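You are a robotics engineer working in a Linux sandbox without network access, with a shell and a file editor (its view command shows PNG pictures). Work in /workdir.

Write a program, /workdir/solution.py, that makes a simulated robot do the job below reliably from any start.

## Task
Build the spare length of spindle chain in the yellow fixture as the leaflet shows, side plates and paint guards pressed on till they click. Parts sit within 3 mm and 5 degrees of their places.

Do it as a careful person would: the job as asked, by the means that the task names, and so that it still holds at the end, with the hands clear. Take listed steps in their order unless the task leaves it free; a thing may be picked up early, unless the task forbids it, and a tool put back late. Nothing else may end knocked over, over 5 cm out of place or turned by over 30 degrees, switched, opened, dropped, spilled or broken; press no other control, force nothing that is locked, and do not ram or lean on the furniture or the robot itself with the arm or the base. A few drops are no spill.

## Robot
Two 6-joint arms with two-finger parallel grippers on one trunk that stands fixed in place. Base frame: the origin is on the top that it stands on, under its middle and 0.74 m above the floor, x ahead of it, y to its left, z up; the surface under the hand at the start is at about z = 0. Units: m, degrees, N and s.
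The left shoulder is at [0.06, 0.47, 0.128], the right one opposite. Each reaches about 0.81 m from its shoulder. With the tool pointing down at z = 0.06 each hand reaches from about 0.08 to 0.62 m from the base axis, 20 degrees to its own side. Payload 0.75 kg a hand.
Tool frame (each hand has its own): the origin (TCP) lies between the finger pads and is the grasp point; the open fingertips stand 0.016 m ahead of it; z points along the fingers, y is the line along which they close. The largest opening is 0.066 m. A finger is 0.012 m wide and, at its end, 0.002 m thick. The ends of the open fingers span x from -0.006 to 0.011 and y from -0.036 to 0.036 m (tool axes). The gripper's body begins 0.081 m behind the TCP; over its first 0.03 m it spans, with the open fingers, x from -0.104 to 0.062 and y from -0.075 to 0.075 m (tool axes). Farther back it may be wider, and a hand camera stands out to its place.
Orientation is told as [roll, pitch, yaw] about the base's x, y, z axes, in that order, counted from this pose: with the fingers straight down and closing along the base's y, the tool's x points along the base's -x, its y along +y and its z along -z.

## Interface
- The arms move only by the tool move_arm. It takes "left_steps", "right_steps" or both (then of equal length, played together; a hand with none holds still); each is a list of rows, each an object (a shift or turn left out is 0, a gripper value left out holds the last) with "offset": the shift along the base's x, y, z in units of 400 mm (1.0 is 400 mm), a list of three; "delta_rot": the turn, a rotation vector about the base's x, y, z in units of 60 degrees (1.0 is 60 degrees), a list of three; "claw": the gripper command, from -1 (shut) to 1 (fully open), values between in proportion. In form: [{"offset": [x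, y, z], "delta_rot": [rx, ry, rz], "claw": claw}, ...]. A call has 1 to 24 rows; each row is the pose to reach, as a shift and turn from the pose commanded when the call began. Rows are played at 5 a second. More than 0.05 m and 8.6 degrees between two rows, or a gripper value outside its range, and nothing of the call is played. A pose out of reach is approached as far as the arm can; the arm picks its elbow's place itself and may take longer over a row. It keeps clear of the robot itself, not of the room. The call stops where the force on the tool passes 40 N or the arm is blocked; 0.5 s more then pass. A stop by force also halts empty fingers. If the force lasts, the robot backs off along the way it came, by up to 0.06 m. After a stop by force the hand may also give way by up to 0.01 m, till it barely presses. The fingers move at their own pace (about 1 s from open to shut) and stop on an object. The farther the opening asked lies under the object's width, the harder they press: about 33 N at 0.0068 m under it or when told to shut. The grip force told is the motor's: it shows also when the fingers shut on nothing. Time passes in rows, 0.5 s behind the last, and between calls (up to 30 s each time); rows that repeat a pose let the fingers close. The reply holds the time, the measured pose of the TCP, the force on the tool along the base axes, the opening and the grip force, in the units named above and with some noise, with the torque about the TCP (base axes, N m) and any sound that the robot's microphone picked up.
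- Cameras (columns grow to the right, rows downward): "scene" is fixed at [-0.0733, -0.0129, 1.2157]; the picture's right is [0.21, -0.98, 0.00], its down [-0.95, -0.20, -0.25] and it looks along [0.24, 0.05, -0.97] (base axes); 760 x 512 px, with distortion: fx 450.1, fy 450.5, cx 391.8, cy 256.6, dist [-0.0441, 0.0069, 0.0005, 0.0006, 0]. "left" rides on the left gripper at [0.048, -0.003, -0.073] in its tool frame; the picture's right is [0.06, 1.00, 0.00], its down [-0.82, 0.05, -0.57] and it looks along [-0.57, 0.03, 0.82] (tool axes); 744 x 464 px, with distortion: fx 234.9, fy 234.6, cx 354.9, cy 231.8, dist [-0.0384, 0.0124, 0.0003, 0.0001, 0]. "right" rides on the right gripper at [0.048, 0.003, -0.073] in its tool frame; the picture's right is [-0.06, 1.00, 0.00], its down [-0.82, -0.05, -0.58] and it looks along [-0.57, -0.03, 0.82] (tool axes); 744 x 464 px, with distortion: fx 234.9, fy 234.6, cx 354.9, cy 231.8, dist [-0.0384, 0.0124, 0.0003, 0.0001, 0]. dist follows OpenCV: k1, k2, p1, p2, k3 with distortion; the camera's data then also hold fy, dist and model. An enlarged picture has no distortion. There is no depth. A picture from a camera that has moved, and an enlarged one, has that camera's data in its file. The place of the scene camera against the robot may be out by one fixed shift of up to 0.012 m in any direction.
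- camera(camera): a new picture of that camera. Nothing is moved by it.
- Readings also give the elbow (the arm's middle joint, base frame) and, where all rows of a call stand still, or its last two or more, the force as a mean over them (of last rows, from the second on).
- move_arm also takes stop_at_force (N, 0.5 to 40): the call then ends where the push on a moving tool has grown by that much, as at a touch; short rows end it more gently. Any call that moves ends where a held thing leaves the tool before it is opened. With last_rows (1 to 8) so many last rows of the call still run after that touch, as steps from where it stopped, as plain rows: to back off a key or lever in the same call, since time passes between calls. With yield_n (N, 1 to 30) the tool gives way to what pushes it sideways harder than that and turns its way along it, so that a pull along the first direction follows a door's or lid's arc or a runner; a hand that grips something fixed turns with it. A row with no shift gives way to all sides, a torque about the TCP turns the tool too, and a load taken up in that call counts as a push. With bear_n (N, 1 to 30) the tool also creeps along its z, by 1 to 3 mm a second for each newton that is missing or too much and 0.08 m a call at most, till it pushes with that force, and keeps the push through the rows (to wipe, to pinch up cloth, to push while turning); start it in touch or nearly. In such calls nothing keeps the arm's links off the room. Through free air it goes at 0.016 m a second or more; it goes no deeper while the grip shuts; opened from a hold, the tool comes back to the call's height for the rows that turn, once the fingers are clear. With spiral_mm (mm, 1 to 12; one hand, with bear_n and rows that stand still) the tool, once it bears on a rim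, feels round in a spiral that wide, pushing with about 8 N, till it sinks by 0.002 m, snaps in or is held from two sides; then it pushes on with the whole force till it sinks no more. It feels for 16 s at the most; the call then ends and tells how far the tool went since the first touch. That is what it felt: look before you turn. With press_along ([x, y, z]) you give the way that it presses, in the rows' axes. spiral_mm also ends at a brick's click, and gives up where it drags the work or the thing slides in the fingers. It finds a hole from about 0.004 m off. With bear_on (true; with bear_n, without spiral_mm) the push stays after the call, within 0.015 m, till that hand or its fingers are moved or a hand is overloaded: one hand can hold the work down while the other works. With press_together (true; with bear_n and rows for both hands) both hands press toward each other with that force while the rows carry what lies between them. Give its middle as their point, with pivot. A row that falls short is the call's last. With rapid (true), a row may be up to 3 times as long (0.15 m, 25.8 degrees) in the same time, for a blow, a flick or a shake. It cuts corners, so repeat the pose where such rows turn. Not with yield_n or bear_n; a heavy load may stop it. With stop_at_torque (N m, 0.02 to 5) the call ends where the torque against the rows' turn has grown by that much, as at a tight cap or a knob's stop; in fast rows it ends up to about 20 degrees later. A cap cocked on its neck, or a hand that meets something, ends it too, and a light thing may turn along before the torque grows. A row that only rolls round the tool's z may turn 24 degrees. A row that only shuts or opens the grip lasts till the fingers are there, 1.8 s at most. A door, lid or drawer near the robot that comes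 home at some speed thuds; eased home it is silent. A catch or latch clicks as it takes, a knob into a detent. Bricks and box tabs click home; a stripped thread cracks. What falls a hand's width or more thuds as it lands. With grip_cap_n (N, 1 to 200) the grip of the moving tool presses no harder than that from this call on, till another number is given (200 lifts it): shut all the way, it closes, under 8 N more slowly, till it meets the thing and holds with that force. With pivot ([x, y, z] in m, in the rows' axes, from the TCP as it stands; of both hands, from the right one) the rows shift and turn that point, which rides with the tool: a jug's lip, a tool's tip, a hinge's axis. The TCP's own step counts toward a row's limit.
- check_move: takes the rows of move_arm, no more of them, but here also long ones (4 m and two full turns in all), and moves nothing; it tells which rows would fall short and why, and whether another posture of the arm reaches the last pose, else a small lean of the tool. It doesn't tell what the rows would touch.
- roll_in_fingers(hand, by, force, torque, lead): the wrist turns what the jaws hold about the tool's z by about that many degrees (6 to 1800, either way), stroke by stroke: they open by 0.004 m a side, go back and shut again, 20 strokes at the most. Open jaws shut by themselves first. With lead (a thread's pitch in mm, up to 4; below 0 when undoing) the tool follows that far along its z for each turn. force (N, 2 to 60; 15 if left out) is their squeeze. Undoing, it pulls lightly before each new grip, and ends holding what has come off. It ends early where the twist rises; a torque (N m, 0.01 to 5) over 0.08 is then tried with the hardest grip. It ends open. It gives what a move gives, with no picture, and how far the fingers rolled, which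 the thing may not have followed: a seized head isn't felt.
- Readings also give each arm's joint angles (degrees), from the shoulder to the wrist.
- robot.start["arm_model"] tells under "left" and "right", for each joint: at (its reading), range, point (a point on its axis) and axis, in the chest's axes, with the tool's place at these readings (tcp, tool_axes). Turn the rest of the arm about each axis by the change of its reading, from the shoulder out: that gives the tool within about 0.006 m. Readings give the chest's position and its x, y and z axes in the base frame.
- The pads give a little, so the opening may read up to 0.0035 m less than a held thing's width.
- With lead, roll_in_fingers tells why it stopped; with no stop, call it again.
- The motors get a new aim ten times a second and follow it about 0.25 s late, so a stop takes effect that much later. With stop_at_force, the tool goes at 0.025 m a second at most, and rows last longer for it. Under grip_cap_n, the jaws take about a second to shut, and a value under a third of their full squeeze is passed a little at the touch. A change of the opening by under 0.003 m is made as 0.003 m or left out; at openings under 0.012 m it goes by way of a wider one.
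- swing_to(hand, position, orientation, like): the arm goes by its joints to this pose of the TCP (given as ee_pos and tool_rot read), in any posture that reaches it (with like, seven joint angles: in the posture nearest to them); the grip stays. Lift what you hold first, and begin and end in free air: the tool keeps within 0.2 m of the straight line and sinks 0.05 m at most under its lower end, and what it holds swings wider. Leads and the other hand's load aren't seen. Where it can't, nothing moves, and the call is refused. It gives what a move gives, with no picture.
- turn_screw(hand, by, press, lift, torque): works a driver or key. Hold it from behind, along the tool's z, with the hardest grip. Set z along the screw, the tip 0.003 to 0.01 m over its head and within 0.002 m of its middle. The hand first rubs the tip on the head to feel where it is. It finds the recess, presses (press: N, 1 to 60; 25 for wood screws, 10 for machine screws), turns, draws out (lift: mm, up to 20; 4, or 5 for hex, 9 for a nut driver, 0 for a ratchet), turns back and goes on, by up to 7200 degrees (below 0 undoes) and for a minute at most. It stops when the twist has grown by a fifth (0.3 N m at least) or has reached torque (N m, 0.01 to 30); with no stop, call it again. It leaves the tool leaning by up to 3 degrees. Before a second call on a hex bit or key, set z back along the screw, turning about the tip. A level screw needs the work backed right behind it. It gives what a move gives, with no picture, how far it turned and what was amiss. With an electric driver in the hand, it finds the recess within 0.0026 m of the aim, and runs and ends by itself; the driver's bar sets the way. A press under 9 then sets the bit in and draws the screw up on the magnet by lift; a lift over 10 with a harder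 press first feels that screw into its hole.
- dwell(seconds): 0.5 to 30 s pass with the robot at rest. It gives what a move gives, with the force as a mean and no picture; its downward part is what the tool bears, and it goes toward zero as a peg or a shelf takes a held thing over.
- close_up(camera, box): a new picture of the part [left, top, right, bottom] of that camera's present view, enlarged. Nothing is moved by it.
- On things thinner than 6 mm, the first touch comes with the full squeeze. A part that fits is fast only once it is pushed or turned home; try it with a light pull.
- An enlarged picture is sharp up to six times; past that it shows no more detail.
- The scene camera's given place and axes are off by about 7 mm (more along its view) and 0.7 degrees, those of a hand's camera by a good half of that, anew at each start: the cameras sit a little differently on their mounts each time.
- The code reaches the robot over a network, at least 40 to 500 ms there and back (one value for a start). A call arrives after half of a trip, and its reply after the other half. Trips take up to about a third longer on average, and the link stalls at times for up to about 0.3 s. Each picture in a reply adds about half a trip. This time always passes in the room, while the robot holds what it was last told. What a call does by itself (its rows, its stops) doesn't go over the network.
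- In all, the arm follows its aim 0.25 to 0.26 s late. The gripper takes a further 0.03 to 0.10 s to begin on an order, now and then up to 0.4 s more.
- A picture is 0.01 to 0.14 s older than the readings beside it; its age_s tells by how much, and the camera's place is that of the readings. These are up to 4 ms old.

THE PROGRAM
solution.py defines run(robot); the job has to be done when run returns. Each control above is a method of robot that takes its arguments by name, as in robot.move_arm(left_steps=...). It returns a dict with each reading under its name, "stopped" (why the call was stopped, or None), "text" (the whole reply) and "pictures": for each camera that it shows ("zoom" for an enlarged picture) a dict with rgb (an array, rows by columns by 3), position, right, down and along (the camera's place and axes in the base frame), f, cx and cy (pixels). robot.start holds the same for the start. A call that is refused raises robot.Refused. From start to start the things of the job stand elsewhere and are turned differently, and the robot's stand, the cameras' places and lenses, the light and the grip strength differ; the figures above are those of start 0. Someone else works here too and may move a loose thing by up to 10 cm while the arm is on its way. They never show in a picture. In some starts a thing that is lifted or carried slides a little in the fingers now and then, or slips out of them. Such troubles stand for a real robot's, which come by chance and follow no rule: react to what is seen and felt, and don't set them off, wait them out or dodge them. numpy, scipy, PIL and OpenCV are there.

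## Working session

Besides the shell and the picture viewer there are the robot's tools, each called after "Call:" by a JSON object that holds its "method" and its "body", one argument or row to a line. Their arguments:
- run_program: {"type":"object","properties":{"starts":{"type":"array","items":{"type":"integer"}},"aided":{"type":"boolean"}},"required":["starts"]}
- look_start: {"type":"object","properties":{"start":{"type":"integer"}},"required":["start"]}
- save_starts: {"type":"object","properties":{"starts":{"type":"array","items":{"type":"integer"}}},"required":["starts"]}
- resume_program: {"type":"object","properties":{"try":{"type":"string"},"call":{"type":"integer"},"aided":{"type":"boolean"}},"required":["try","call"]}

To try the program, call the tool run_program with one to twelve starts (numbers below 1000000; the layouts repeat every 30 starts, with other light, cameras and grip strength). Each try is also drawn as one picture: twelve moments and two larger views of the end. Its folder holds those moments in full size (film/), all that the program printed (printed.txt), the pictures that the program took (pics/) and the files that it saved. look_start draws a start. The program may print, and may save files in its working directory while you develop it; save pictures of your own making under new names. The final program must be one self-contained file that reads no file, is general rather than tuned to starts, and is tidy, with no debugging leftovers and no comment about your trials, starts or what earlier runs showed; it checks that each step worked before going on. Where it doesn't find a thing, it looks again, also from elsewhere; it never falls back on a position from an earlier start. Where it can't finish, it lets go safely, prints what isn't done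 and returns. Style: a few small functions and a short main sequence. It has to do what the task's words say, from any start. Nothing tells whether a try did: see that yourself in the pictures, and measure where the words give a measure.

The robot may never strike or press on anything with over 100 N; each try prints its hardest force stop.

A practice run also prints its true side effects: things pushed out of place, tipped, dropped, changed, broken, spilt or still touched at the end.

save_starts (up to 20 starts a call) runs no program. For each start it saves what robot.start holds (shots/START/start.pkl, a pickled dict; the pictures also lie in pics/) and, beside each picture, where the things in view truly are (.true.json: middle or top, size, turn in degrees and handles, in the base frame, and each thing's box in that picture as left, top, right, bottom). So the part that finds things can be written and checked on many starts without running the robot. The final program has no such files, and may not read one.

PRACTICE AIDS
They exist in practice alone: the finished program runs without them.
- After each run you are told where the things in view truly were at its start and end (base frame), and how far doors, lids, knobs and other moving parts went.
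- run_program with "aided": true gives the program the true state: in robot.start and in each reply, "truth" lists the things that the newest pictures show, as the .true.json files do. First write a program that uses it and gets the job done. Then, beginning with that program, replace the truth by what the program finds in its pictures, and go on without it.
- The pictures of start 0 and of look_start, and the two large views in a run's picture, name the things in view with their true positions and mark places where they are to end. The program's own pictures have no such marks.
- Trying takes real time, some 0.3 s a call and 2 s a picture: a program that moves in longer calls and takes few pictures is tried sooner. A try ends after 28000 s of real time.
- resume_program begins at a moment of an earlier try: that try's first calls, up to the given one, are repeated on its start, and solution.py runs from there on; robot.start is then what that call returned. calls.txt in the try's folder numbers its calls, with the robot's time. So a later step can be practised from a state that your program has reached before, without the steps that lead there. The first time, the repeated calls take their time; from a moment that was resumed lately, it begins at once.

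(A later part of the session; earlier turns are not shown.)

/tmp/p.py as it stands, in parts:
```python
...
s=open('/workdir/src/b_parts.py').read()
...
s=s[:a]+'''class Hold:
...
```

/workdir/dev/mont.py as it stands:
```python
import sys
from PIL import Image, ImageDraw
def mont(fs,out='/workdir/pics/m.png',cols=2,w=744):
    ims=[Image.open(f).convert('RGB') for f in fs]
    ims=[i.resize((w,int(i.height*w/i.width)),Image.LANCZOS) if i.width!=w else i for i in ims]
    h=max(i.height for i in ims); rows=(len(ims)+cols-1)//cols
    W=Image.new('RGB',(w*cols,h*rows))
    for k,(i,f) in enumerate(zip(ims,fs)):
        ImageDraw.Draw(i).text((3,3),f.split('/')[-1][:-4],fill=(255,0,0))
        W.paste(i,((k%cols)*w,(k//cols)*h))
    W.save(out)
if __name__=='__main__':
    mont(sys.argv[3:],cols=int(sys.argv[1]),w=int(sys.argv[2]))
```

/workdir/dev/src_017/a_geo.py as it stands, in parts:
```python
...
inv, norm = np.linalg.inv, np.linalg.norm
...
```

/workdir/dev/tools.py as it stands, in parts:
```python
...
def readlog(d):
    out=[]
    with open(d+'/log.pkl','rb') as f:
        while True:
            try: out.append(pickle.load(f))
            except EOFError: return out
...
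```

```bash
cd /workdir && grep -n "" runs/017_start9/notes.txt | grep -v "settle\|  seat\|in fingers" | tail -60 | cut -c1-220
```

```text
147:171 312s spot side plate 0.61 step=[0.3 -0.1 0.3 -0.1 0.0 -0.0]
148:173 315s gripped 10.50 miss=[-0.4 -0.5 -0.1 0.2 -0.2 0.2]
149:174 317s lifted 10.50
152:176 320s measure seat=[3.0 0.7 3.0 0.4 -0.2 0.1] off=[-3.1 -0.1 49.8 -0.6 -1.0 0.0]
155:178 322s measure seat=[-0.1 -0.2 -0.3 0.1 -0.0 0.0] off=[0.3 0.4 30.7 -0.3 -1.4 -0.1]
160:183 334s entered off=[1.4 -0.3 17.7 -0.1 -0.0 0.1] F=[-0.1 0.2 1.0]
161:184 336s down off=[2.1 -0.7 -1.1 -0.2 -0.2 0.0] F=[0.1 1.1 5.8] stop=None
164:185 336s measure seat=[1.2 -0.5 0.1 0.6 0.6 -0.4] off=[1.7 -0.4 -1.0 -0.9 -0.2 0.6]
166:188 341s PLACED side plate 0.69 off=[0.7 -0.5 0.1 -0.6 0.2 -0.3]
167:188 341s PRESS side plate left 1.38 [-67.1 31.4 -11.8 0.0 70.4 113.3] [0.0 3.2 2.1 -0.0 0.0 -0.0]
168:192 352s spot side plate 0.76 step=[-0.0 0.6 1.2 -0.1 0.2 -0.3]
169:194 354s spot side plate 0.79 step=[0.2 -0.0 0.1 0.0 0.0 0.0]
171:198 361s push 10 off=[0.3 0.1 1.2 -0.4 0.2 -0.1] F=[-0.2 0.7 16.1] heard=None stop=None
172:199 362s push 15 off=[0.1 0.2 1.1 -0.6 -0.0 -0.3] F=[-0.6 -0.1 18.5] heard=None stop=None
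173:200 364s push 20 off=[0.0 0.0 2.2 -0.5 -0.2 -0.4] F=[0.8 -0.2 21.3] heard=snap stop=None
174:202 367s TAKE side plate right 1 1.94 [329.5 -162.3 22.9] [253.3 88.6 33.0]
175:206 377s spot side plate 0.66 step=[2.4 -0.6 -2.7 -0.0 -0.0 -0.6]
176:208 380s spot side plate 0.59 step=[0.2 -0.3 0.9 -0.0 0.1 0.1]
177:210 382s gripped 10.50 miss=[0.6 -0.2 -0.2 0.1 0.1 -0.0]
178:211 384s lifted 10.50
181:213 387s measure seat=[-4.2 1.5 2.4 0.3 0.2 -0.0] off=[3.6 -2.0 49.3 -0.8 1.4 -0.1]
184:215 389s measure seat=[-0.2 0.5 -0.1 -0.5 0.1 -0.0] off=[0.5 -0.1 30.3 0.2 -1.2 0.2]
187:218 396s entered off=[0.6 -1.1 24.0 -0.2 -0.5 -0.0] F=[-0.2 -1.0 8.8]
190:219 396s measure seat=[-0.2 0.2 -0.2 -0.4 0.2 -0.0] off=[0.7 -1.2 24.0 0.0 -0.9 0.2]
191:219 396s RETRY
194:221 399s measure seat=[0.2 -0.0 0.1 0.0 -0.0 -0.1] off=[1.0 -0.9 35.0 0.8 -2.9 -1.0]
197:223 401s measure seat=[1.0 -0.1 0.1 -0.2 0.2 0.1] off=[-2.1 -2.8 31.5 0.6 0.0 0.2]
199:225 405s entered off=[-1.0 -0.6 21.9 -0.1 -0.1 -0.0] F=[0.4 -0.1 9.6]
200:226 408s down off=[-1.8 -1.3 20.7 -0.4 -0.6 -0.2] F=[-1.3 -2.2 -0.1] stop=stopped in row 7 (right hand): the force on the tool changed by as much as was asked; the commanded pose now lies on the row's line, as far al
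203:227 408s measure seat=[-0.7 0.0 -0.2 -0.1 -0.0 -0.1] off=[-1.9 -1.3 21.4 -0.0 0.2 0.6]
204:227 408s RETRY
207:230 411s measure seat=[-0.4 -0.1 0.1 0.3 0.1 -0.1] off=[-1.9 -0.7 37.8 0.5 -0.1 0.6]
210:232 413s measure seat=[0.3 0.1 0.1 -0.2 0.0 0.0] off=[-1.7 -2.8 30.2 0.1 0.6 -0.6]
216:238 427s entered off=[-0.3 0.2 21.3 -0.2 -0.3 -0.4] F=[0.1 0.3 1.5]
217:239 429s down off=[-1.9 -0.3 20.7 -0.2 0.0 -0.3] F=[-0.9 -3.4 -0.6] stop=stopped in row 4 (right hand): the force on the tool changed by as much as was asked; the commanded pose now lies on the row's line, as far alo
220:240 429s measure seat=[0.1 0.3 -0.2 -0.2 -0.2 0.1] off=[-1.9 -0.7 21.7 0.2 0.7 -0.2]
221:240 429s RETRY
224:243 432s measure seat=[-0.4 -0.1 0.2 0.2 0.0 -0.1] off=[-3.6 -1.8 43.4 -0.7 4.3 -0.3]
227:245 434s measure seat=[-0.3 -0.1 -0.0 0.1 0.0 0.1] off=[1.2 -1.7 32.4 -0.6 0.0 0.7]
232:250 447s entered off=[2.5 -1.2 25.3 -0.3 -0.8 -0.2] F=[0.1 -0.5 11.1]
235:251 447s measure seat=[-0.4 0.3 0.1 -0.2 0.0 -0.0] off=[3.7 -1.3 24.5 -0.3 -0.8 -0.2]
236:251 447s RETRY
239:253 449s measure seat=[0.8 -0.1 0.1 0.2 -0.1 -0.1] off=[3.5 -2.4 37.2 -1.0 -0.5 -0.3]
242:255 451s measure seat=[0.7 -0.0 -0.1 -0.1 0.1 0.1] off=[-0.8 -1.1 32.0 -0.2 -0.1 -0.0]
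248:261 466s entered off=[1.1 -1.4 24.0 -0.2 -0.9 0.5] F=[0.2 -0.5 9.8]
251:262 466s measure seat=[-0.1 -0.0 -0.1 0.1 0.2 0.0] off=[1.4 -1.4 24.1 -0.3 -1.2 0.5]
252:262 466s RETRY
253:263 468s TROUBLE a side plate does not go in
254:265 471s TROUBLE no place to lay a side plate down
255:266 472s TROUBLE no place to lay a side plate down
256:267 473s TROUBLE no place to lay a side plate down
257:268 474s TROUBLE no place to lay a side plate down
258:269 475s TROUBLE no place to lay a side plate down
259:270 476s TROUBLE no place to lay a side plate down
260:271 477s TROUBLE no place to lay a side plate down
261:272 478s TROUBLE no place to lay a side plate down
262:273 479s TROUBLE no place to lay a side plate down
263:274 480s TROUBLE no place to lay a side plate down
264:275 481s TROUBLE no place to lay a side plate down
265:276 482s TROUBLE no place to lay a side plate down
```

```bash
cd /workdir && cat runs/017_start19/notes.txt | tail -45 | cut -c1-260
```

```text
319 589s   in fingers [6.1] 0 [-0.4 -0.1 -0.4 0.0 1.8 0.2] 10.40
319 589s   seat 0.63
319 589s measure seat=[0.1 -0.2 0.0 -0.0 0.1 -0.0] off=[0.8 -0.1 25.1 -0.1 1.4 -0.2]
319 589s RETRY
321 591s   in fingers [5.9 5.9 5.7 6.0] 0 [0.2 -0.1 0.4 -0.3 -2.2 -0.1] 10.40
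321 591s   seat 0.67
321 591s measure seat=[0.1 0.1 0.4 0.1 -0.1 -0.1] off=[0.3 1.0 34.9 0.4 -0.4 0.0]
323 593s   in fingers [6.0] 0 [0.3 0.3 0.2 0.3 0.7 0.2] 10.40
323 593s   seat 0.65
323 593s measure seat=[0.1 0.0 -0.3 -0.1 -0.0 0.0] off=[-0.6 -0.5 30.5 -0.1 0.9 -0.1]
324 596s   settle miss=[-0.1 -0.1 -0.7] q=[-0.4 0.6 0.3 1.1 -0.0 0.3]
325 598s entered off=[0.2 -0.0 19.6 0.1 -0.3 -0.1] F=[1.0 6.1 0.9]
326 600s down off=[0.5 -0.6 -0.8 -0.1 -0.4 -0.1] F=[-0.3 1.8 8.1] stop=None
327 600s   in fingers [6.7] 0 [-0.3 -0.3 -0.8 -0.2 0.1 -0.2] 10.40
327 600s   seat 0.58
327 600s measure seat=[-0.1 -0.4 0.0 0.5 -0.0 -0.2] off=[1.0 -0.5 -0.0 -0.3 -0.3 0.3]
330 605s   seat 0.60
330 605s PLACED side plate 0.75 off=[0.3 -0.1 0.3 0.4 -0.0 0.1]
330 605s PRESS side plate left 1.26 [-64.6 25.1 -1.0 -0.0 66.0 -64.7] [0.0 3.0 2.1 0.0 -0.0 0.0]
333 613s spot side plate 0.22 step=[-0.2 2.9 1.2 -0.1 0.0 0.1]
333 613s TROUBLE a side plate is not seen in its place
356 662s stock [('fix', 254, -11, 18, 0.0), ('rac', 413, -163, 5, 0.7), ('tra', 210, -214, 14, 0.6), ('lea', 570, 98, 128, 0.61), ('bla', 413, -191, 76, 1.0), ('bla', 414, -139, 77, 0.94), ('bla', 417, -89, 76, 0.93), ('bla', 420, -39, 76, 0.91), ('sil', 406, 
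379 719s stock [('fix', 254, -11, 18, 0.0), ('rac', 413, -164, 5, 0.67), ('tra', 210, -214, 13, 0.55), ('lea', 565, 100, 133, 0.55), ('bla', 414, -139, 77, 0.95), ('bla', 412, -189, 76, 0.93), ('bla', 417, -89, 77, 0.93), ('bla', 420, -39, 76, 0.88), ('sil', 4
379 719s TROUBLE a side plate is not to be found
401 780s stock [('fix', 254, -11, 18, 0.0), ('rac', 412, -164, 6, 0.68), ('tra', 210, -214, 15, 0.54), ('lea', 569, 99, 131, 0.7), ('bla', 418, -40, 78, 0.88), ('bla', 416, -89, 78, 0.87), ('bla', 412, -189, 77, 0.84), ('bla', 414, -139, 78, 0.79), ('sil', 406
424 838s stock [('fix', 254, -11, 18, 0.0), ('rac', 413, -164, 7, 0.62), ('tra', 210, -214, 15, 0.61), ('lea', 569, 100, 130, 0.65), ('bla', 412, -188, 77, 0.79), ('bla', 415, -139, 77, 0.73), ('bla', 419, -87, 78, 0.67), ('bla', 422, -37, 79, 0.64), ('sil', 4
424 838s TROUBLE a side plate is not to be found
447 898s stock [('fix', 254, -11, 18, 0.0), ('rac', 413, -166, 7, 0.67), ('tra', 211, -214, 13, 0.55), ('lea', 565, 101, 134, 0.64), ('bla', 419, -40, 80, 0.86), ('bla', 413, -190, 78, 0.83), ('bla', 415, -139, 78, 0.79), ('bla', 417, -89, 79, 0.78), ('sil', 4
469 954s stock [('fix', 254, -11, 18, 0.0), ('rac', 413, -165, 7, 0.66), ('tra', 210, -213, 15, 0.56), ('lea', 564, 100, 134, 0.58), ('bla', 412, -189, 76, 0.89), ('bla', 414, -139, 77, 0.87), ('bla', 418, -89, 79, 0.78), ('bla', 420, -40, 80, 0.76), ('sil', 4
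469 954s TROUBLE a side plate is not to be found
491 1014s stock [('fix', 254, -11, 18, 0.0), ('rac', 413, -167, 6, 0.52), ('tra', 210, -213, 16, 0.52), ('lea', 564, 100, 135, 0.52), ('bla', 412, -189, 77, 0.86), ('bla', 416, -140, 78, 0.75), ('bla', 424, -40, 79, 0.71), ('sil', 406, -289, 88, 0.65), ('bla',
512 1069s stock [('fix', 254, -11, 18, 0.0), ('rac', 413, -164, 5, 0.57), ('tra', 211, -214, 15, 0.6), ('lea', 563, 100, 135, 0.52), ('bla', 412, -189, 76, 0.95), ('bla', 415, -139, 76, 0.81), ('bla', 419, -89, 75, 0.68), ('bla', 422, -39, 76, 0.63), ('sil', 4
512 1069s TROUBLE a side plate is not to be found
536 1131s stock [('fix', 254, -11, 18, 0.0), ('rac', 412, -165, 6, 0.62), ('tra', 210, -214, 15, 0.62), ('lea', 563, 99, 134, 0.78), ('bla', 412, -189, 77, 0.93), ('bla', 415, -139, 77, 0.88), ('bla', 419, -40, 80, 0.85), ('bla', 417, -90, 78, 0.84), ('sil', 4
560 1189s stock [('fix', 254, -11, 18, 0.0), ('rac', 413, -165, 6, 0.62), ('tra', 210, -214, 15, 0.56), ('lea', 564, 100, 133, 0.65), ('bla', 412, -189, 77, 0.92), ('bla', 417, -89, 78, 0.83), ('bla', 414, -139, 77, 0.82), ('bla', 420, -39, 79, 0.73), ('sil', 
560 1189s TROUBLE a side plate is not to be found
583 1251s stock [('fix', 254, -11, 18, 0.0), ('rac', 413, -164, 6, 0.66), ('tra', 210, -215, 10, 0.57), ('lea', 565, 101, 134, 0.51), ('bla', 411, -189, 77, 0.92), ('bla', 419, -40, 79, 0.81), ('bla', 417, -89, 78, 0.81), ('bla', 416, -139, 77, 0.72), ('sil', 
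607 1311s stock [('fix', 254, -11, 18, 0.0), ('rac', 412, -165, 6, 0.67), ('tra', 210, -214, 13, 0.59), ('lea', 564, 99, 134, 0.62), ('bla', 411, -189, 77, 0.9), ('bla', 417, -90, 78, 0.82), ('bla', 420, -39, 79, 0.78), ('bla', 415, -139, 77, 0.76), ('sil', 40
607 1311s TROUBLE a side plate is not to be found
631 1375s stock [('fix', 254, -11, 18, 0.0), ('rac', 412, -165, 6, 0.68), ('tra', 211, -214, 13, 0.68), ('lea', 564, 98, 134, 0.54), ('bla', 415, -139, 78, 0.97), ('bla', 418, -89, 78, 0.91), ('bla', 419, -40, 79, 0.88), ('bla', 412, -189, 77, 0.81), ('sil', 4
654 1433s stock [('fix', 254, -11, 18, 0.0), ('rac', 413, -164, 5, 0.64), ('tra', 211, -214, 15, 0.57), ('lea', 566, 99, 134, 0.5), ('bla', 415, -139, 76, 0.92), ('bla', 417, -90, 76, 0.88), ('bla', 412, -189, 76, 0.85), ('bla', 419, -40, 77, 0.84), ('sil', 40
654 1433s TROUBLE a side plate is not to be found
677 1496s stock [('fix', 254, -11, 18, 0.0), ('rac', 412, -164, 6, 0.67), ('tra', 210, -214, 10, 0.59), ('lea', 566, 100, 133, 0.54), ('bla', 414, -139, 77, 0.88), ('bla', 416, -89, 78, 0.88), ('bla', 419, -40, 79, 0.86), ('bla', 412, -188, 77, 0.86), ('sil', 
699 1548s stock [('fix', 254, -11, 18, 0.0), ('rac', 412, -164, 6, 0.61), ('tra', 210, -214, 11, 0.7), ('lea', 566, 100, 133, 0.57), ('bla', 412, -190, 76, 0.87), ('bla', 415, -139, 77, 0.83), ('bla', 416, -89, 78, 0.76), ('bla', 420, -40, 79, 0.7), ('sil', 40
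699 1548s TROUBLE a side plate is not to be found
```

```bash
cd /workdir && grep -n "Refused\|steps farther" -B12 -A12 runs/017_start19/notes.txt | cut -c1-240 | head -60; cat runs/017_start19/printed.txt | head; python3 - <<'E'
import sys; sys.path.insert(0,'dev')
from tools import readlog
L=readlog('runs/017_start9')
for n,name,kw,r,_ in L:
    if n in (226,):
        print(r['text'])
E
```

```text
162-206 412s   in fingers [3.4] 0 [-1.1 0.1 1.1 -0.6 0.8 -1.8] 10.60
163-206 412s   seat 0.52
164-206 412s measure seat=[-1.3 -1.4 -1.2 -0.4 -0.1 0.0] off=[-42.9 -15.7 58.8 1.4 -0.9 2.6]
165-206 412s RETRY
166-208 414s   in fingers [3.9 3.5 3.5 5.6] 3 [-0.1 -0.5 -0.8 1.1 10.9 2.8] 10.60
167-208 414s   seat 0.58
168-208 414s measure seat=[-0.4 -0.2 -1.0 -0.1 0.3 -0.1] off=[-55.0 -19.7 50.9 -0.1 10.5 -0.4]
169-210 417s   in fingers [5.4] 0 [0.1 0.1 -0.2 0.4 -0.8 0.4] 10.60
170-210 417s   seat 0.49
171-210 417s measure seat=[-0.4 -0.0 1.5 -1.3 0.2 -0.5] off=[-33.5 -10.8 34.1 2.1 -0.4 -2.6]
172-211 420s   settle miss=[-11.8 43.9 -7.9] q=[-1.2 -112.4 216.6 14.9 -102.9 26.3]
173-212 423s   settle miss=[-31.1 90.2 -26.9] q=[1.3 -200.3 404.0 5.4 -204.4 19.6]
174:213 423s TROUBLE row 3 steps farther than a row can; nothing moved
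175-217 428s   in fingers [5.6 4.9 5.2 4.6] 0 [0.4 -0.3 0.5 -0.5 0.7 -0.1] 10.60
176-219 432s laid F=[-1.4 0.8 6.2] off=[-0.7 0.3 1.3 0.2 -0.2 0.2]
177-222 439s TAKE roller link right 0 0.76 [94.0 44.8 9.0] [253.7 -46.3 15.0]
178-224 444s spot roller link 0.67 step=[2.7 -3.8 -0.8 -0.1 -0.0 -0.0]
179-226 446s spot roller link 0.61 step=[0.1 0.2 -0.5 -0.1 -0.2 0.1]
180-228 449s gripped 10.40 miss=[0.3 0.1 0.7 -0.0 0.1 0.4]
181-229 451s lifted 10.40
182-231 453s   in fingers [5.8 5.1 4.7 4.0] 0 [0.1 -1.3 -0.3 0.1 0.6 0.0] 10.40
183-231 453s   seat 0.65
184-231 453s measure seat=[0.5 -0.4 0.6 0.7 -0.2 0.0] off=[-0.6 0.1 66.0 -0.5 0.7 -0.2]
185-233 455s   in fingers [6.1] 0 [-0.2 -0.1 0.1 -0.3 -0.5 0.3] 10.40
186-233 455s   seat 0.65
Trying again: a roller link is not where it was
Trying again: row 3 steps farther than a row can; nothing moved
Trying again: a side plate is not seen in its place
Trying again: a side plate is not to be found
Trying again: a side plate is not to be found
Trying again: a side plate is not to be found
Trying again: a side plate is not to be found
Trying again: a side plate is not to be found
Trying again: a side plate is not to be found
Trying again: a side plate is not to be found
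time: 407.6
left_ee_pos: [0.3111, 0.3885, 0.2603]
left_tool_rot: [2.5, -0.8, -1.8]
left_ft_force: [0.1, -0.3, 0.8]
left_ft_torque: [0.0, -0.01, 0.04]
left_finger_gap: 0.0
left_gripper_force: 22.9
left_joint angles: [20.0, -17.7, 0.0, 102.4, -2.7, 95.4, 17.9]
left_elbow: [0.027, 0.4821, 0.432]
right_ee_pos: [0.2595, 0.0821, 0.0677]
right_tool_rot: [-2.1, -7.6, 90.5]
right_ft_force: [-1.3, -2.2, -0.1]
right_ft_torque: [0.02, -0.01, -0.01]
right_finger_gap: 0.0105
right_gripper_force: 33.0
right_joint angles: [69.9, 47.2, 0.0, 47.1, 0.7, 77.9, -20.7]
right_elbow: [0.1499, -0.2249, 0.2881]
right joints allow a turn about the tool's z of: [190.0, -150.0]
chest position: [0.0, 0.0, 0.128]
chest axes: [[1.0, 0.0, 0.0], [0.0, 1.0, 0.0], [0.0, 0.0, 1.0]]
stopped in row 7 (right hand): the force on the tool changed by as much as was asked; the commanded pose now lies on the row's line, as far along as the tool got
```

```bash
cd /workdir && sed -n 174,252p runs/017_start9/notes.txt | grep -v "  seat\|in fingers" | cut -c1-150; rm -f pics/m.png; python3 dev/mont.py 2 900 runs/017_start19/o0333.jpg runs/017_start19/o0330.jpg runs/017_start9/o0227.jpg runs/017_start9/o0240.jpg
```

```text
202 367s TAKE side plate right 1 1.94 [329.5 -162.3 22.9] [253.3 88.6 33.0]
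206 377s spot side plate 0.66 step=[2.4 -0.6 -2.7 -0.0 -0.0 -0.6]
208 380s spot side plate 0.59 step=[0.2 -0.3 0.9 -0.0 0.1 0.1]
210 382s gripped 10.50 miss=[0.6 -0.2 -0.2 0.1 0.1 -0.0]
211 384s lifted 10.50
213 387s measure seat=[-4.2 1.5 2.4 0.3 0.2 -0.0] off=[3.6 -2.0 49.3 -0.8 1.4 -0.1]
215 389s measure seat=[-0.2 0.5 -0.1 -0.5 0.1 -0.0] off=[0.5 -0.1 30.3 0.2 -1.2 0.2]
216 392s   settle miss=[-1.1 0.4 0.0] q=[1.3 -1.9 3.6 -0.5 -3.5 -0.2]
217 394s   settle miss=[0.5 -0.4 0.7] q=[-0.8 -2.3 3.1 0.6 -2.3 -1.5]
218 396s entered off=[0.6 -1.1 24.0 -0.2 -0.5 -0.0] F=[-0.2 -1.0 8.8]
219 396s measure seat=[-0.2 0.2 -0.2 -0.4 0.2 -0.0] off=[0.7 -1.2 24.0 0.0 -0.9 0.2]
219 396s RETRY
221 399s measure seat=[0.2 -0.0 0.1 0.0 -0.0 -0.1] off=[1.0 -0.9 35.0 0.8 -2.9 -1.0]
223 401s measure seat=[1.0 -0.1 0.1 -0.2 0.2 0.1] off=[-2.1 -2.8 31.5 0.6 0.0 0.2]
224 404s   settle miss=[0.1 -0.6 -0.8] q=[-0.5 -0.2 1.8 0.5 -0.4 -0.8]
225 405s entered off=[-1.0 -0.6 21.9 -0.1 -0.1 -0.0] F=[0.4 -0.1 9.6]
226 408s down off=[-1.8 -1.3 20.7 -0.4 -0.6 -0.2] F=[-1.3 -2.2 -0.1] stop=stopped in row 7 (right hand): the force on the tool changed by as much as w
227 408s measure seat=[-0.7 0.0 -0.2 -0.1 -0.0 -0.1] off=[-1.9 -1.3 21.4 -0.0 0.2 0.6]
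227 408s RETRY
230 411s measure seat=[-0.4 -0.1 0.1 0.3 0.1 -0.1] off=[-1.9 -0.7 37.8 0.5 -0.1 0.6]
232 413s measure seat=[0.3 0.1 0.1 -0.2 0.0 0.0] off=[-1.7 -2.8 30.2 0.1 0.6 -0.6]
233 416s   settle miss=[-0.1 -1.2 -1.9] q=[-0.6 1.0 1.5 0.9 1.2 -0.4]
234 418s   settle miss=[-1.0 1.1 1.7] q=[1.0 2.4 -7.9 0.7 6.0 1.4]
235 421s   settle miss=[1.1 -1.9 -1.2] q=[-2.4 -5.5 12.9 2.1 -8.6 -3.2]
236 423s   settle miss=[0.3 1.3 2.3] q=[0.7 2.1 -8.2 -1.4 4.7 -0.3]
237 426s   settle miss=[-1.3 -0.4 -2.5] q=[1.4 -0.5 5.6 -1.1 -3.9 5.1]
238 427s entered off=[-0.3 0.2 21.3 -0.2 -0.3 -0.4] F=[0.1 0.3 1.5]
239 429s down off=[-1.9 -0.3 20.7 -0.2 0.0 -0.3] F=[-0.9 -3.4 -0.6] stop=stopped in row 4 (right hand): the force on the tool changed by as much as wa
240 429s measure seat=[0.1 0.3 -0.2 -0.2 -0.2 0.1] off=[-1.9 -0.7 21.7 0.2 0.7 -0.2]
240 429s RETRY
243 432s measure seat=[-0.4 -0.1 0.2 0.2 0.0 -0.1] off=[-3.6 -1.8 43.4 -0.7 4.3 -0.3]
245 434s measure seat=[-0.3 -0.1 -0.0 0.1 0.0 0.1] off=[1.2 -1.7 32.4 -0.6 0.0 0.7]
246 437s   settle miss=[0.2 1.1 2.1] q=[0.6 1.2 -6.1 -1.2 3.9 -2.2]
247 440s   settle miss=[1.6 -0.5 -1.8] q=[-1.7 2.3 -1.0 0.3 0.4 0.6]
248 442s   settle miss=[-0.9 0.0 2.1] q=[0.5 -2.9 1.5 1.0 0.1 -2.2]
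249 445s   settle miss=[0.4 -0.0 -1.3] q=[-0.4 0.3 2.0 0.2 -2.8 -0.1]
250 447s entered off=[2.5 -1.2 25.3 -0.3 -0.8 -0.2] F=[0.1 -0.5 11.1]
251 447s measure seat=[-0.4 0.3 0.1 -0.2 0.0 -0.0] off=[3.7 -1.3 24.5 -0.3 -0.8 -0.2]
251 447s RETRY
253 449s measure seat=[0.8 -0.1 0.1 0.2 -0.1 -0.1] off=[3.5 -2.4 37.2 -1.0 -0.5 -0.3]
255 451s measure seat=[0.7 -0.0 -0.1 -0.1 0.1 0.1] off=[-0.8 -1.1 32.0 -0.2 -0.1 -0.0]
256 454s   settle miss=[0.5 -0.6 -0.5] q=[-0.4 -2.5 5.9 -0.8 -5.0 -0.3]
257 456s   settle miss=[0.8 0.5 -0.2] q=[-0.7 3.6 -6.4 0.2 4.7 -1.7]
258 459s   settle miss=[-0.7 0.1 0.8] q=[0.6 -2.0 2.5 0.1 -1.7 -0.4]
259 461s   settle miss=[-1.0 0.8 -1.5] q=[1.8 4.0 -4.8 -1.8 3.2 6.2]
260 464s   settle miss=[0.5 -0.1 -0.1] q=[-1.2 -1.5 3.4 2.2 -3.6 -4.0]
261 466s entered off=[1.1 -1.4 24.0 -0.2 -0.9 0.5] F=[0.2 -0.5 9.8]
262 466s measure seat=[-0.1 -0.0 -0.1 0.1 0.2 0.0] off=[1.4 -1.4 24.1 -0.3 -1.2 0.5]
262 466s RETRY
```

View /workdir/pics/m.png

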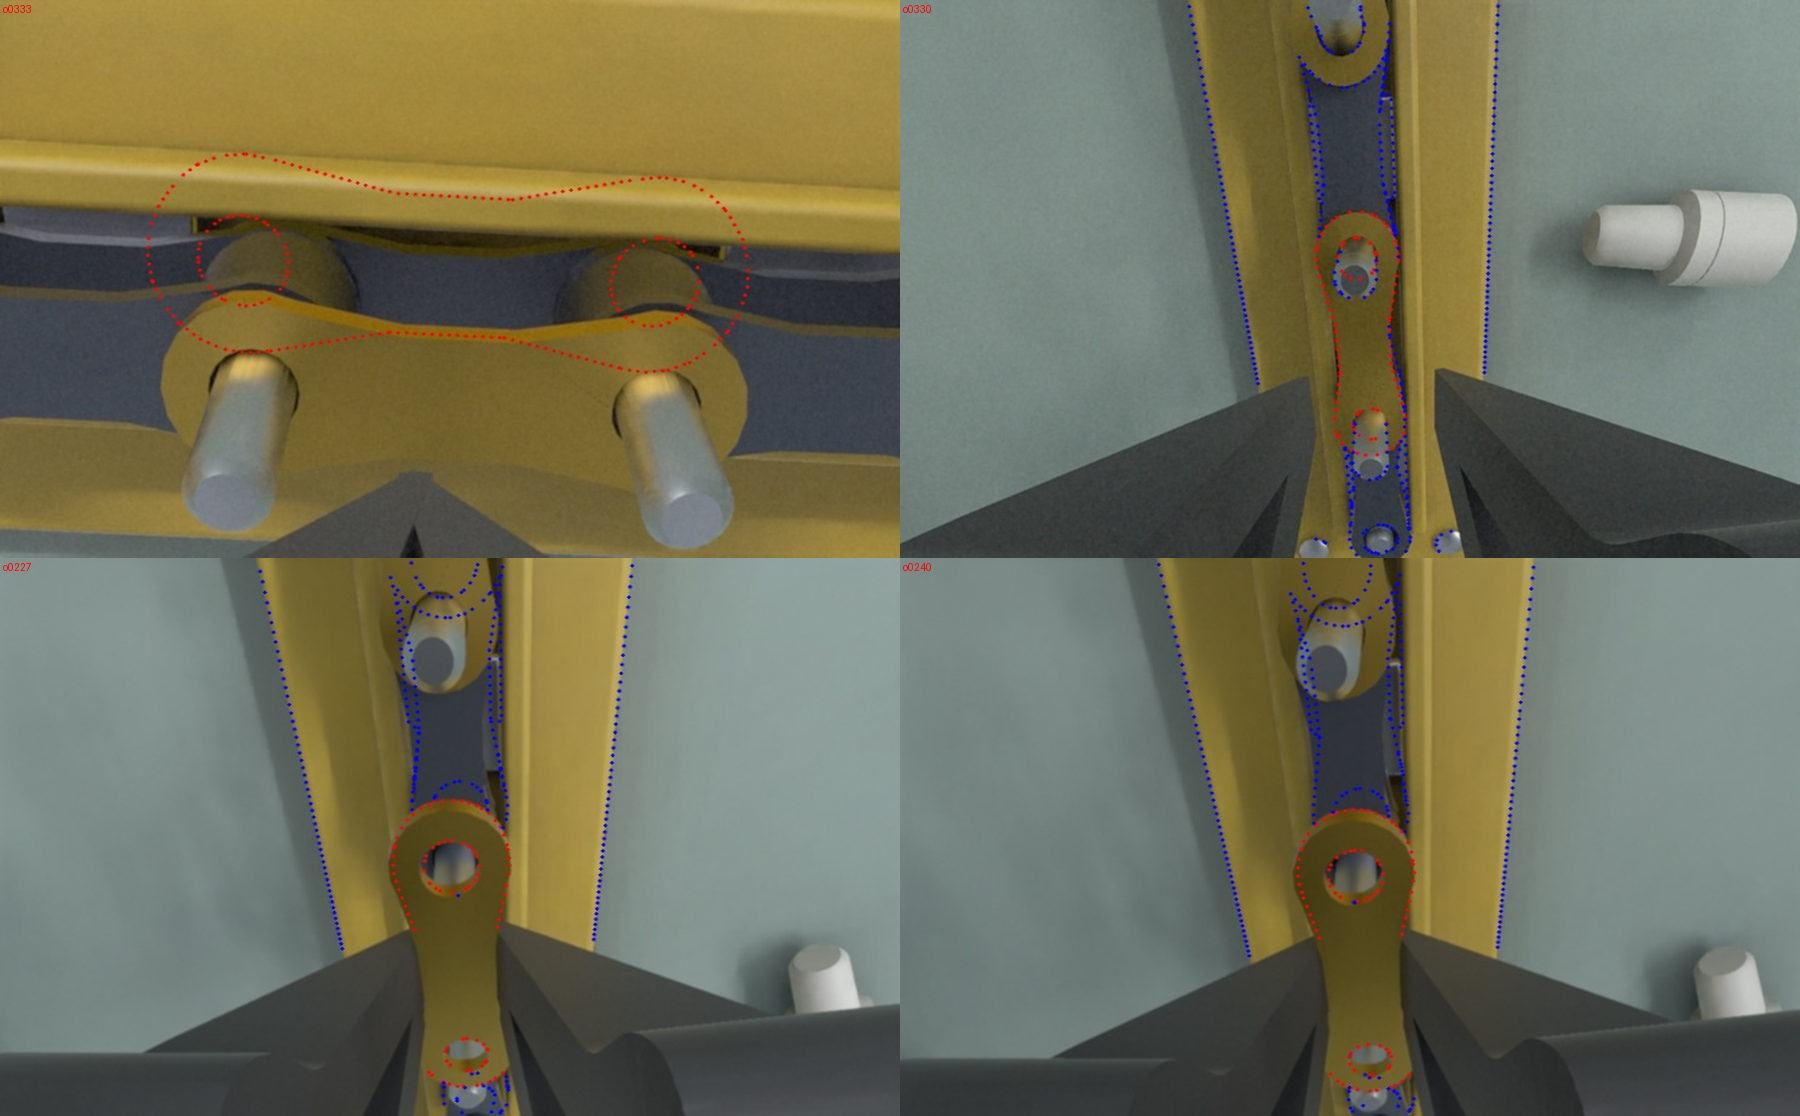

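```bash
cd /workdir && sed -n 120,166p runs/017_start19/notes.txt | grep -v "  seat\|in fingers" | cut -c1-170; python3 - <<'E'
import glob,re,numpy as np
np.set_printoptions(linewidth=200,suppress=True,precision=1)
for d in sorted(glob.glob('runs/017_start*')):
    out={'left':[], 'right':[]}; first=False
    for l in open(d+'/notes.txt'):
        w=l.split()
        if 'TAKE' in l: side='left' if ' left ' in l else 'right'; first=True; tot=np.zeros(3)
        m=re.search(r'measure seat=\[(.*?)\]',l)
        if m and first: tot=tot+np.array(m.group(1).split(),float)[:3]
        if 'PLACED' in l and first: out[side].append(np.linalg.norm(tot)); first=False
    print(d[9:],*[f'{s[0]}: '+' '.join('%.0f'%x for x in out[s]) for s in out],sep=' | ')
E
```

```text
164 342s measure seat=[0.6 -0.4 0.3 -0.4 0.3 0.3] off=[1.1 0.6 -1.0 1.1 -2.2 0.2]
167 345s PLACED roller link 0.59 off=[-0.4 -0.8 0.7 -3.0 1.2 -1.1]
167 345s TAKE roller link right 0 0.84 [327.8 -62.2 8.7] [253.8 -116.3 15.0]
170 353s spot roller link 0.70 step=[1.6 0.9 0.1 0.1 -0.1 -0.0]
172 355s spot roller link 0.60 step=[0.3 -0.3 -0.2 0.1 -0.1 -0.0]
174 358s gripped 10.40 miss=[-0.3 0.7 0.8 -0.2 -0.1 0.1]
175 360s lifted 10.40
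177 362s measure seat=[0.2 -0.4 0.6 0.2 0.0 -0.1] off=[-0.5 -1.0 66.5 -0.4 0.5 -0.2]
179 364s measure seat=[0.2 -0.3 -0.1 0.2 -0.1 0.0] off=[-0.6 1.3 47.5 -0.0 -0.0 -0.1]
180 367s   settle miss=[-0.9 -0.1 -0.6] q=[1.4 -1.5 3.6 -0.6 -3.8 2.8]
181 369s   settle miss=[0.2 -0.2 -1.0] q=[-0.3 2.0 -0.8 -0.3 0.8 -0.9]
182 371s entered off=[-0.1 -0.2 35.9 0.1 0.3 0.0] F=[-0.5 -0.2 0.4]
183 374s down off=[0.2 -0.6 -0.7 0.1 0.1 0.2] F=[-0.9 -2.7 9.2] stop=None
184 374s measure seat=[-0.1 -0.4 -0.1 0.1 -0.0 -0.1] off=[0.9 -0.2 -1.2 0.1 -1.2 0.7]
187 377s PLACED roller link 0.58 off=[0.0 -1.0 -0.1 -2.3 -0.5 0.5]
187 377s TAKE roller link left 0 0.96 [221.3 210.7 7.7] [253.7 -46.3 15.0]
190 384s spot roller link 0.62 step=[6.4 1.6 1.5 0.3 0.5 -0.3]
192 386s spot roller link 0.56 step=[1.3 -0.2 0.7 0.4 0.4 -0.0]
194 389s gripped 10.60 miss=[0.4 2.1 0.9 -0.2 0.0 -0.2]
195 391s lifted 10.60
197 395s measure seat=[2.5 -0.8 5.3 0.4 0.2 -0.0] off=[-2.1 -0.6 64.5 1.2 -8.3 1.8]
199 398s measure seat=[2.7 0.8 0.3 0.1 -0.1 -0.2] off=[-4.3 -0.7 48.4 -0.2 -0.8 -0.5]
200 401s   settle miss=[-1.0 3.9 -0.3] q=[-0.4 -32.8 63.1 1.5 -36.0 -2.8]
201 403s   settle miss=[-1.3 7.1 -4.8] q=[0.9 -39.0 85.3 -0.2 -42.5 -3.0]
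202 406s   settle miss=[-5.7 8.5 -1.1] q=[-0.9 -71.7 141.8 -5.5 -69.7 -4.9]
203 408s   settle miss=[-8.3 20.8 -15.6] q=[0.1 -125.3 274.0 -4.4 -140.0 -10.5]
204 411s   settle miss=[-21.6 56.3 -16.6] q=[0.5 -246.7 499.6 -7.4 -251.7 -18.5]
205 412s entered off=[-44.9 -16.9 58.9 0.2 -1.8 0.9] F=[-0.7 1.9 -0.8]
206 412s measure seat=[-1.3 -1.4 -1.2 -0.4 -0.1 0.0] off=[-42.9 -15.7 58.8 1.4 -0.9 2.6]
206 412s RETRY
start0 | l: 2 2 2 1 1 1 1 1 2 0 1 3 4 | r: 4 4 5 5 4 3 3
start1 | l: 2 2 2 1 2 1 2 2 1 1 1 1 4 3 | r: 3 5 3 3
start11 | l: 2 2 1 1 1 1 1 3 5 | r: 1 2 2 3 2 2 2 2 2 2 2
start12 | l: 4 4 1 3 2 2 2 3 2 | r: 3 2 3 4 2 3 1 2 2 1 2
start14 | l: 2 2 3 2 1 3 | r: 1 1 2
start17 | l: 3 1 1 2 1 1 0 2 2 | r: 3 4 3 3 3 3 3 2 1 3 1
start19 | l: 8 9 5 5 | r: 1 1 1 1 1 2
start3 | l: 3 2 3 2 2 3 4 1 2 3 2 | r: 3 4 4 2 3 1 3 3 1
start4 | l: 3 1 2 2 3 2 6 5 6 | r: 2 3 3 4 4 2 2 2 2 2 1
start5 | l: 2 4 3 2 3 3 2 3 3 | r: 3 1 2 1 1 1 1 0 1 3 1
start8 | l: 2 2 4 1 1 1 5 4 | r: 2 3 3 2 3 2 2 0 2 2 4 4
start9 | l: 3 2 3 1 1 2 2 | r: 5
```

```bash
cd /workdir && python3 - <<'E'
import glob,re,numpy as np
for d in sorted(glob.glob('runs/017_start*'),key=lambda d:int(d.split('start')[1])):
    s=''; last=None
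    for l in open(d+'/notes.txt'):
        w=l.split()
        if 'TAKE' in l: s+=' %s:%s%s%s'%(w[0],w[3][:2],'L' if ' left ' in l else 'R',w[6] if w[3]!='x' else '')
        if 'RETRY' in l: s+='*'
        if 'SPIRAL' in l: s+='s'
        if ' laid ' in l: s+='_'
        if 'PRESS' in l: s+=' P'+('L' if ' left ' in l else 'R')
        if ' push ' in l and 'snap' in l: s+=w[3]
        if 'TROUBLE' in l:
            t=l.split('TROUBLE')[1].strip()[:45]
            if t!=last: s+=' <%s %s>'%(w[0],t)
            last=t
        elif 'TAKE' in l: last=None
    print(d[9:],s,'\n')
E
```

```text
start0  27:piL0s 51:piL0s 74:piL1 92:roL0 112:roL0 131:roL0 150:roR22_ 165:roR0 184:siR0 PL15 216:siR1 PL25 250:siL4 PL15 280:siR0 300:siR5***** <363 a silver spindle does not go in>_ 372:siL0 392:blL0 411:blR0 431:blL0 451:blL0 470:paL4* PL20 511:paL24_ 524:paR0 <528 a paint guard is not where it was> 552:paR0 <554 a paint guard is not where it was> 578:paR0***** <626 a paint guard does not go in>_ 637:paR0 PR25 671:paR89_ 684:paL2 PL25 718:paR12_ 732:paR0* PL33 

start1  27:piL0 48:piL0s 70:piL0s 90:roL0 112:roL0 <114 a roller link is not where it was> 137:roL0 157:roL0 175:roL0 193:siR0 PL20 226:siR1 PL15 259:siL3 PL10 288:siR0 308:siL3 327:blL0 346:blR0 366:blL1 387:blL1* <404 a black spindle sits askew in the fingers>_ 413:blL1 431:paL0 PL29 463:paL11_ 477:paL0 PL <510 a paint guard has not clicked> PL PL PL PL PL PL PL PL 

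start3  27:piL0s 51:piL0s 74:piL0 95:roL0 113:roL0 131:roL0 153:roL0 173:siR0 PR15 206:siR0 <213 the right arm stopped: stopped in row 6 (righ> 237:siR0 PL15 268:siR3 <272 a side plate is not where it was> 294:siR4 PL10 325:siR0 345:siR3 364:blR0 384:blL0 405:blR0 428:blR0 447:paL0 PL33 483:paR26 <486 a paint guard is not where it was> 509:paR6 PR29 543:paL89_ 557:paL2 PL25 589:paL89_ 602:paL0 PL <638 a paint guard has not clicked> PL36 

start4  27:piL0 45:piL4s 68:piR0 91:roL0 <94 a roller link is not where it was> 117:roL0 136:roL0 158:roL0 180:roR1 200:siR0 PR25 235:siR0** PR20 291:siR0 PL10 322:siR0 345:siR0 364:blR0 383:blL0 406:blR0 426:blR1 447:paL0***** <494 a paint guard does not go in>_ 504:paL0***** <548 a paint guard does not go in>_ 557:paL0***** <601 a paint guard does not go in>_ 610:paL0 PL39 645:paL4 PL20 676:paL6 PR20 709:paR89_ 722:paR0 PR <754 a paint guard has not clicked> PR36 

start5  27:piR0 48:piL0s 71:piL2 92:roL0 114:roL0 134:roL0 <142 the left arm stopped: stopped in row 13 (left> 191:roL0 <194 a roller link is not where it was> 217:roL0 239:roL3* 273:siR0 PR15 307:siR0 PR25 341:siR5** PL15 393:siR0 416:siR0 435:blR0 456:blL3 475:blR0 498:blR1 517:paL0 PL29 551:paR0*** PR20 607:paL6 PL <645 a paint guard has not clicked> PL25 659:paR28_ 674:paR0 PR39 

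start8  27:piL0s 49:piL0 70:piL4s 93:roR0 114:roL0 <122 the left arm stopped: stopped in row 6 (left > 146:roL0 167:roL0 187:roR0 207:siR0 PR25 241:siR0 PR15 277:siR0 PL15 310:siR0 330:siR0 <334 a silver spindle is not where it was> 357:siR0 379:blR0 398:blL3 418:blR1 439:blR1* 466:paL0 PL29 502:paR0 PR25 538:paR12_ 551:paR2 PR46 589:paR37_ 602:paL0** PL25 

start9  27:piL0 46:piL0 67:piL6 88:roL0 106:roL0 127:roL4 148:roL4 166:siR0 PL20 202:siR1***** <263 a side plate does not go in> <265 no place to lay a side plate down> 

start11  27:piL0s 51:piR0s 75:piL1 94:roL0 112:roL0 131:roL0 153:roL3 171:siR0 <174 a side plate is not where it was> 196:siR0 PR25 229:siR0 PR10 257:siR0 <259 a side plate is not where it was> 282:siR0* PL10 325:siR0 345:siR0 364:blR0 385:blL0 405:blR0 425:blR0 444:paL4**** PL33 510:paR0 PR29 547:paL2 PL <583 a paint guard has not clicked> PL46 602:paR26_ 617:paR0 PR29 

start12  27:piL0 46:piL0s 69:piL2s 93:roL0 111:roL0 129:roL0 150:roR2 172:siR0 PR20 205:siR0 PR20 240:siR0 PL20 273:siR0 296:siR0 318:blR0 337:blL0 356:blR0 379:blR0** 416:paR12_ 430:paR0 PR20 463:paL89_ 478:paL0 PL33 514:paR89_ 528:paR2 PR25 561:paR54_ 575:paL0 PL <611 a paint guard has not clicked> PL PL PL PL PL20 

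start14  27:piL0s 49:piL0s 70:piL4 89:roL0 109:roR0 <114 a roller link is not where it was> 139:roR0 158:roL3 179:roL9 199:siR0 PR25 233:siR0 <241 the right arm stopped: stopped in row 5 (righ> 266:siR0 PR15 295:siR0 <298 a side plate is not where it was> <322 no hand can bring a side plate to its place> 

start17  27:piR0 48:piL0s 72:piR0 96:roL0 116:roR0 136:roL0** 178:roL0 198:siR0 PR20 237:siR0 PR20 269:siR0 PL15 303:siR0 326:siR0 348:blL0 369:blR0 392:blL0 415:blL0 <424 a black spindle sits askew in the fingers>_ 432:blL1 451:paL4 PL20 484:paL6 PL25 516:paR89_ 530:paR0 PR20 562:paR90_ 576:paR0 PR36 

start19  27:piR0 48:piL0s 72:piL0s*s 104:roL0 <106 a roller link is not where it was> 130:roL0 149:roL0 167:roR0 187:roL0* <213 row 3 steps farther than a row can; nothing m>_ 222:roR0 241:siR0 PR20 271:siR0 PR15 304:siR0* PL <333 a side plate is not seen in its place> <379 a side plate is not to be found> 
```

```bash
cd /workdir && show(){ awk -v a=$2 -v b=$3 '$1>=a && $1<=b' runs/017_start$1/notes.txt | grep -v "  seat\|settle" | cut -c1-${4:-135}; }; show 4 447 475; echo; show 4 610 630; echo; show 0 578 598
```

```text
447 838s PLACED black spindle 0.81 off=[-0.6 -0.4 0.5 -0.4 0.3 0.0]
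447 838s TAKE paint guard left 0 1.84 [75.8 58.2 10.2] [249.9 77.1 154.0]
450 846s spot paint guard 0.60 step=[-0.6 -0.6 4.8 0.0 0.1 -0.0]
452 848s spot paint guard 0.40 step=[0.3 -0.7 0.4 -0.1 0.2 -0.0]
454 851s gripped 19.20 miss=[-1.1 1.0 0.2 0.1 -0.0 -0.3]
455 853s lifted 19.20
458 860s   in fingers [6.0 3.8 5.5 5.4] 0 [0.7 -1.5 0.0 -0.4 2.9 -0.2] 19.20
458 860s   tip 0.82 [0.2 0.1 -0.1 0.0 -0.0 -0.0]
458 860s measure seat=[0.5 1.5 0.6 -0.4 -0.1 0.3] off=[-2.0 -4.4 43.0 0.3 2.9 -0.1]
460 862s   in fingers [5.3] 0 [-0.3 -0.0 -0.2 0.3 1.1 -0.4] 19.20
460 862s   tip 0.86 [0.5 -0.0 -0.2 0.1 -0.0 -0.0]
460 862s measure seat=[0.9 0.3 0.1 -0.1 -0.1 0.1] off=[-2.3 -1.0 21.1 -0.5 1.4 -0.1]
463 870s entered off=[3.6 1.9 16.5 0.3 -1.1 0.3] F=[0.5 0.2 8.6]
464 870s   in fingers [5.3] 0 [0.3 0.2 0.0 0.0 1.3 0.1] 19.20
464 870s   tip 0.86 [0.4 0.2 -0.0 -0.2 0.0 -0.0]
464 870s measure seat=[2.5 1.7 -0.5 -0.3 0.5 -0.1] off=[0.3 0.3 16.6 0.6 -0.3 0.3]
464 870s RETRY
466 872s   in fingers [5.7 4.2 4.9 5.4] 0 [-0.7 -0.4 0.2 0.1 2.1 -0.1] 19.20
466 872s   tip 0.87 [0.2 -0.0 -0.0 0.2 0.0 -0.0]
466 872s measure seat=[-2.1 -1.9 0.4 0.2 -0.4 0.2] off=[2.9 1.3 27.1 0.3 1.9 -0.1]
468 874s   in fingers [6.1] 0 [0.7 0.5 -0.4 0.2 0.5 -0.1] 19.20
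468 874s   tip 0.86 [0.4 -0.0 -0.1 0.2 0.0 -0.0]
468 874s measure seat=[-0.4 0.3 0.4 -0.0 0.1 -0.1] off=[0.1 -0.6 19.7 -0.1 0.7 -0.3]
470 879s entered off=[1.7 1.4 16.2 0.4 -1.0 0.0] F=[0.6 1.2 6.0]
471 879s   in fingers [6.2] 0 [-0.0 -0.1 -0.2 -0.1 0.5 0.1] 19.20
471 879s   tip 0.88 [-0.1 0.2 -0.1 -0.2 0.0 -0.0]
471 879s measure seat=[2.4 1.6 -0.4 -0.2 0.3 -0.1] off=[-1.1 -0.3 16.8 0.7 -0.9 0.1]
471 879s RETRY
473 881s   in fingers [6.1 5.2 5.2 5.9] 0 [-0.8 0.0 0.2 0.0 -1.3 -0.3] 19.20
473 881s   tip 0.87 [0.3 0.0 -0.1 0.1 0.0 0.0]
473 881s measure seat=[-2.1 -1.6 0.1 0.2 -0.3 0.2] off=[2.7 0.6 28.5 0.1 -2.1 -0.0]
475 883s   in fingers [5.9] 0 [1.1 -0.4 0.4 -0.3 1.0 0.3] 19.20
475 883s   tip 0.85 [0.6 -0.0 -0.1 0.2 0.0 0.0]
475 883s measure seat=[-0.1 -0.1 0.2 -0.1 -0.1 -0.1] off=[-0.3 0.9 19.8 0.3 0.7 0.2]

610 1099s TAKE paint guard left 0 1.88 [232.5 202.3 10.0] [249.9 77.1 154.0]
612 1104s spot paint guard 0.59 step=[0.0 -1.1 0.6 -0.4 0.1 0.0]
614 1106s spot paint guard 0.44 step=[0.5 -0.5 -0.1 -0.5 0.0 -0.0]
616 1109s gripped 19.20 miss=[0.9 0.8 -0.9 -0.3 -0.2 -0.1]
617 1111s lifted 19.20
619 1115s   in fingers [5.7 5.9 5.3 5.5] 0 [0.6 -0.7 0.2 0.0 2.7 -0.2] 19.20
619 1115s   tip 0.80 [0.4 0.0 -0.2 0.0 -0.0 -0.0]
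619 1115s measure seat=[1.4 2.1 0.8 -0.4 -0.1 0.3] off=[-3.7 -4.4 43.1 -0.1 2.9 -0.3]
621 1118s   in fingers [5.6] 0 [0.8 -0.5 0.1 0.1 -0.4 -0.0] 19.20
621 1118s   tip 0.86 [0.7 -0.1 -0.2 0.2 -0.0 -0.0]
621 1118s measure seat=[0.9 -0.1 -0.2 -0.1 -0.0 0.1] off=[-1.7 -1.3 20.5 0.2 -0.2 0.0]
623 1123s entered off=[-0.9 0.6 7.8 -0.2 0.1 0.1] F=[0.8 -0.4 0.6]
624 1124s down off=[0.7 1.2 1.2 -0.1 -0.6 0.4] F=[1.2 -0.3 5.2] stop=None
625 1124s   in fingers [5.9] 0 [-0.2 -0.3 -0.3 -0.1 -0.5 0.1] 19.20
625 1124s   tip 0.92 [0.6 0.1 0.0 -0.0 -0.0 -0.0]
625 1124s measure seat=[2.9 0.7 -0.4 -0.1 0.2 0.1] off=[-2.1 0.2 2.0 0.2 -1.3 0.3]
628 1128s   tip 0.81 [0.1 0.0 0.0 0.1 -0.0 -0.0]
628 1128s PLACED paint guard 0.53 off=[-2.1 0.3 1.7 0.4 0.3 -0.3]
628 1128s PRESS paint guard left 1.41 [-64.5 15.1 -17.0 0.0 91.9 100.6] [0.0 2.8 2.3 -0.0 0.0 0.0]
630 1132s spot paint guard 0.61 step=[0.3 1.4 3.8 -0.2 -0.2 0.0]

578 1020s stock [('fix', 258, 87, 18, 0.0), ('rac', 437, -23, 6, 0.76), ('tra', 270, -129, 14, 0.72), ('lea', 569, 275, 132, 0.54), ('p
578 1020s TAKE paint guard right 0 1.88 [95.8 92.1 10.1] [255.9 -1.0 154.0]
580 1035s spot paint guard 0.56 step=[-1.1 -4.4 -0.7 0.4 0.0 0.1]
582 1037s spot paint guard 0.40 step=[0.0 -0.1 -0.2 -0.1 0.1 0.1]
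584 1040s gripped 19.10 miss=[-0.9 1.3 1.1 0.1 0.0 -0.2]
585 1041s lifted 19.10
587 1046s   in fingers [6.0 4.8 4.9 5.9] 0 [-0.4 0.3 0.8 -0.6 1.3 0.4] 19.10
587 1046s   tip 0.85 [0.1 -0.1 -0.1 0.1 -0.0 -0.0]
587 1046s measure seat=[0.0 2.8 0.3 0.8 0.3 0.7] off=[-0.4 -0.6 42.6 -0.5 1.0 -0.7]
589 1048s   in fingers [6.3] 0 [0.0 0.0 -0.0 0.0 -0.0 -0.1] 19.10
589 1048s   tip 0.88 [0.2 -0.1 -0.1 0.1 -0.0 -0.0]
589 1048s measure seat=[0.8 -0.1 0.2 0.1 0.0 0.3] off=[0.3 0.7 18.2 -0.2 0.1 -0.7]
592 1055s entered off=[2.5 1.1 15.8 0.6 -1.1 -0.1] F=[-0.6 -0.3 6.0]
593 1055s   in fingers [6.2] 0 [-0.2 -0.2 -0.1 -0.2 -0.3 -0.0] 19.10
593 1055s   tip 0.88 [-0.9 0.4 -0.1 -0.4 0.1 0.0]
593 1055s measure seat=[2.6 0.8 -0.3 0.0 0.7 1.4] off=[-0.1 0.2 16.3 0.6 -2.1 -1.3]
593 1055s RETRY
595 1057s   in fingers [6.4 4.7 5.2 6.0] 0 [-0.0 0.0 -0.2 -0.1 0.4 -0.2] 19.10
595 1057s   tip 0.87 [-0.7 -0.1 -0.1 0.3 -0.0 -0.0]
595 1057s measure seat=[-2.8 -1.0 0.2 -0.3 -0.5 -0.6] off=[3.3 0.1 28.1 0.5 -1.4 -0.6]
597 1059s   in fingers [5.5] 0 [2.1 0.3 -1.2 0.3 0.1 -0.0] 19.10
597 1059s   tip 0.88 [-0.3 -0.1 -0.1 0.2 -0.0 -0.0]
597 1059s measure seat=[-0.3 0.0 -0.0 0.1 -0.1 -0.3] off=[-1.3 -0.0 20.4 -0.5 -0.2 0.2]
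```

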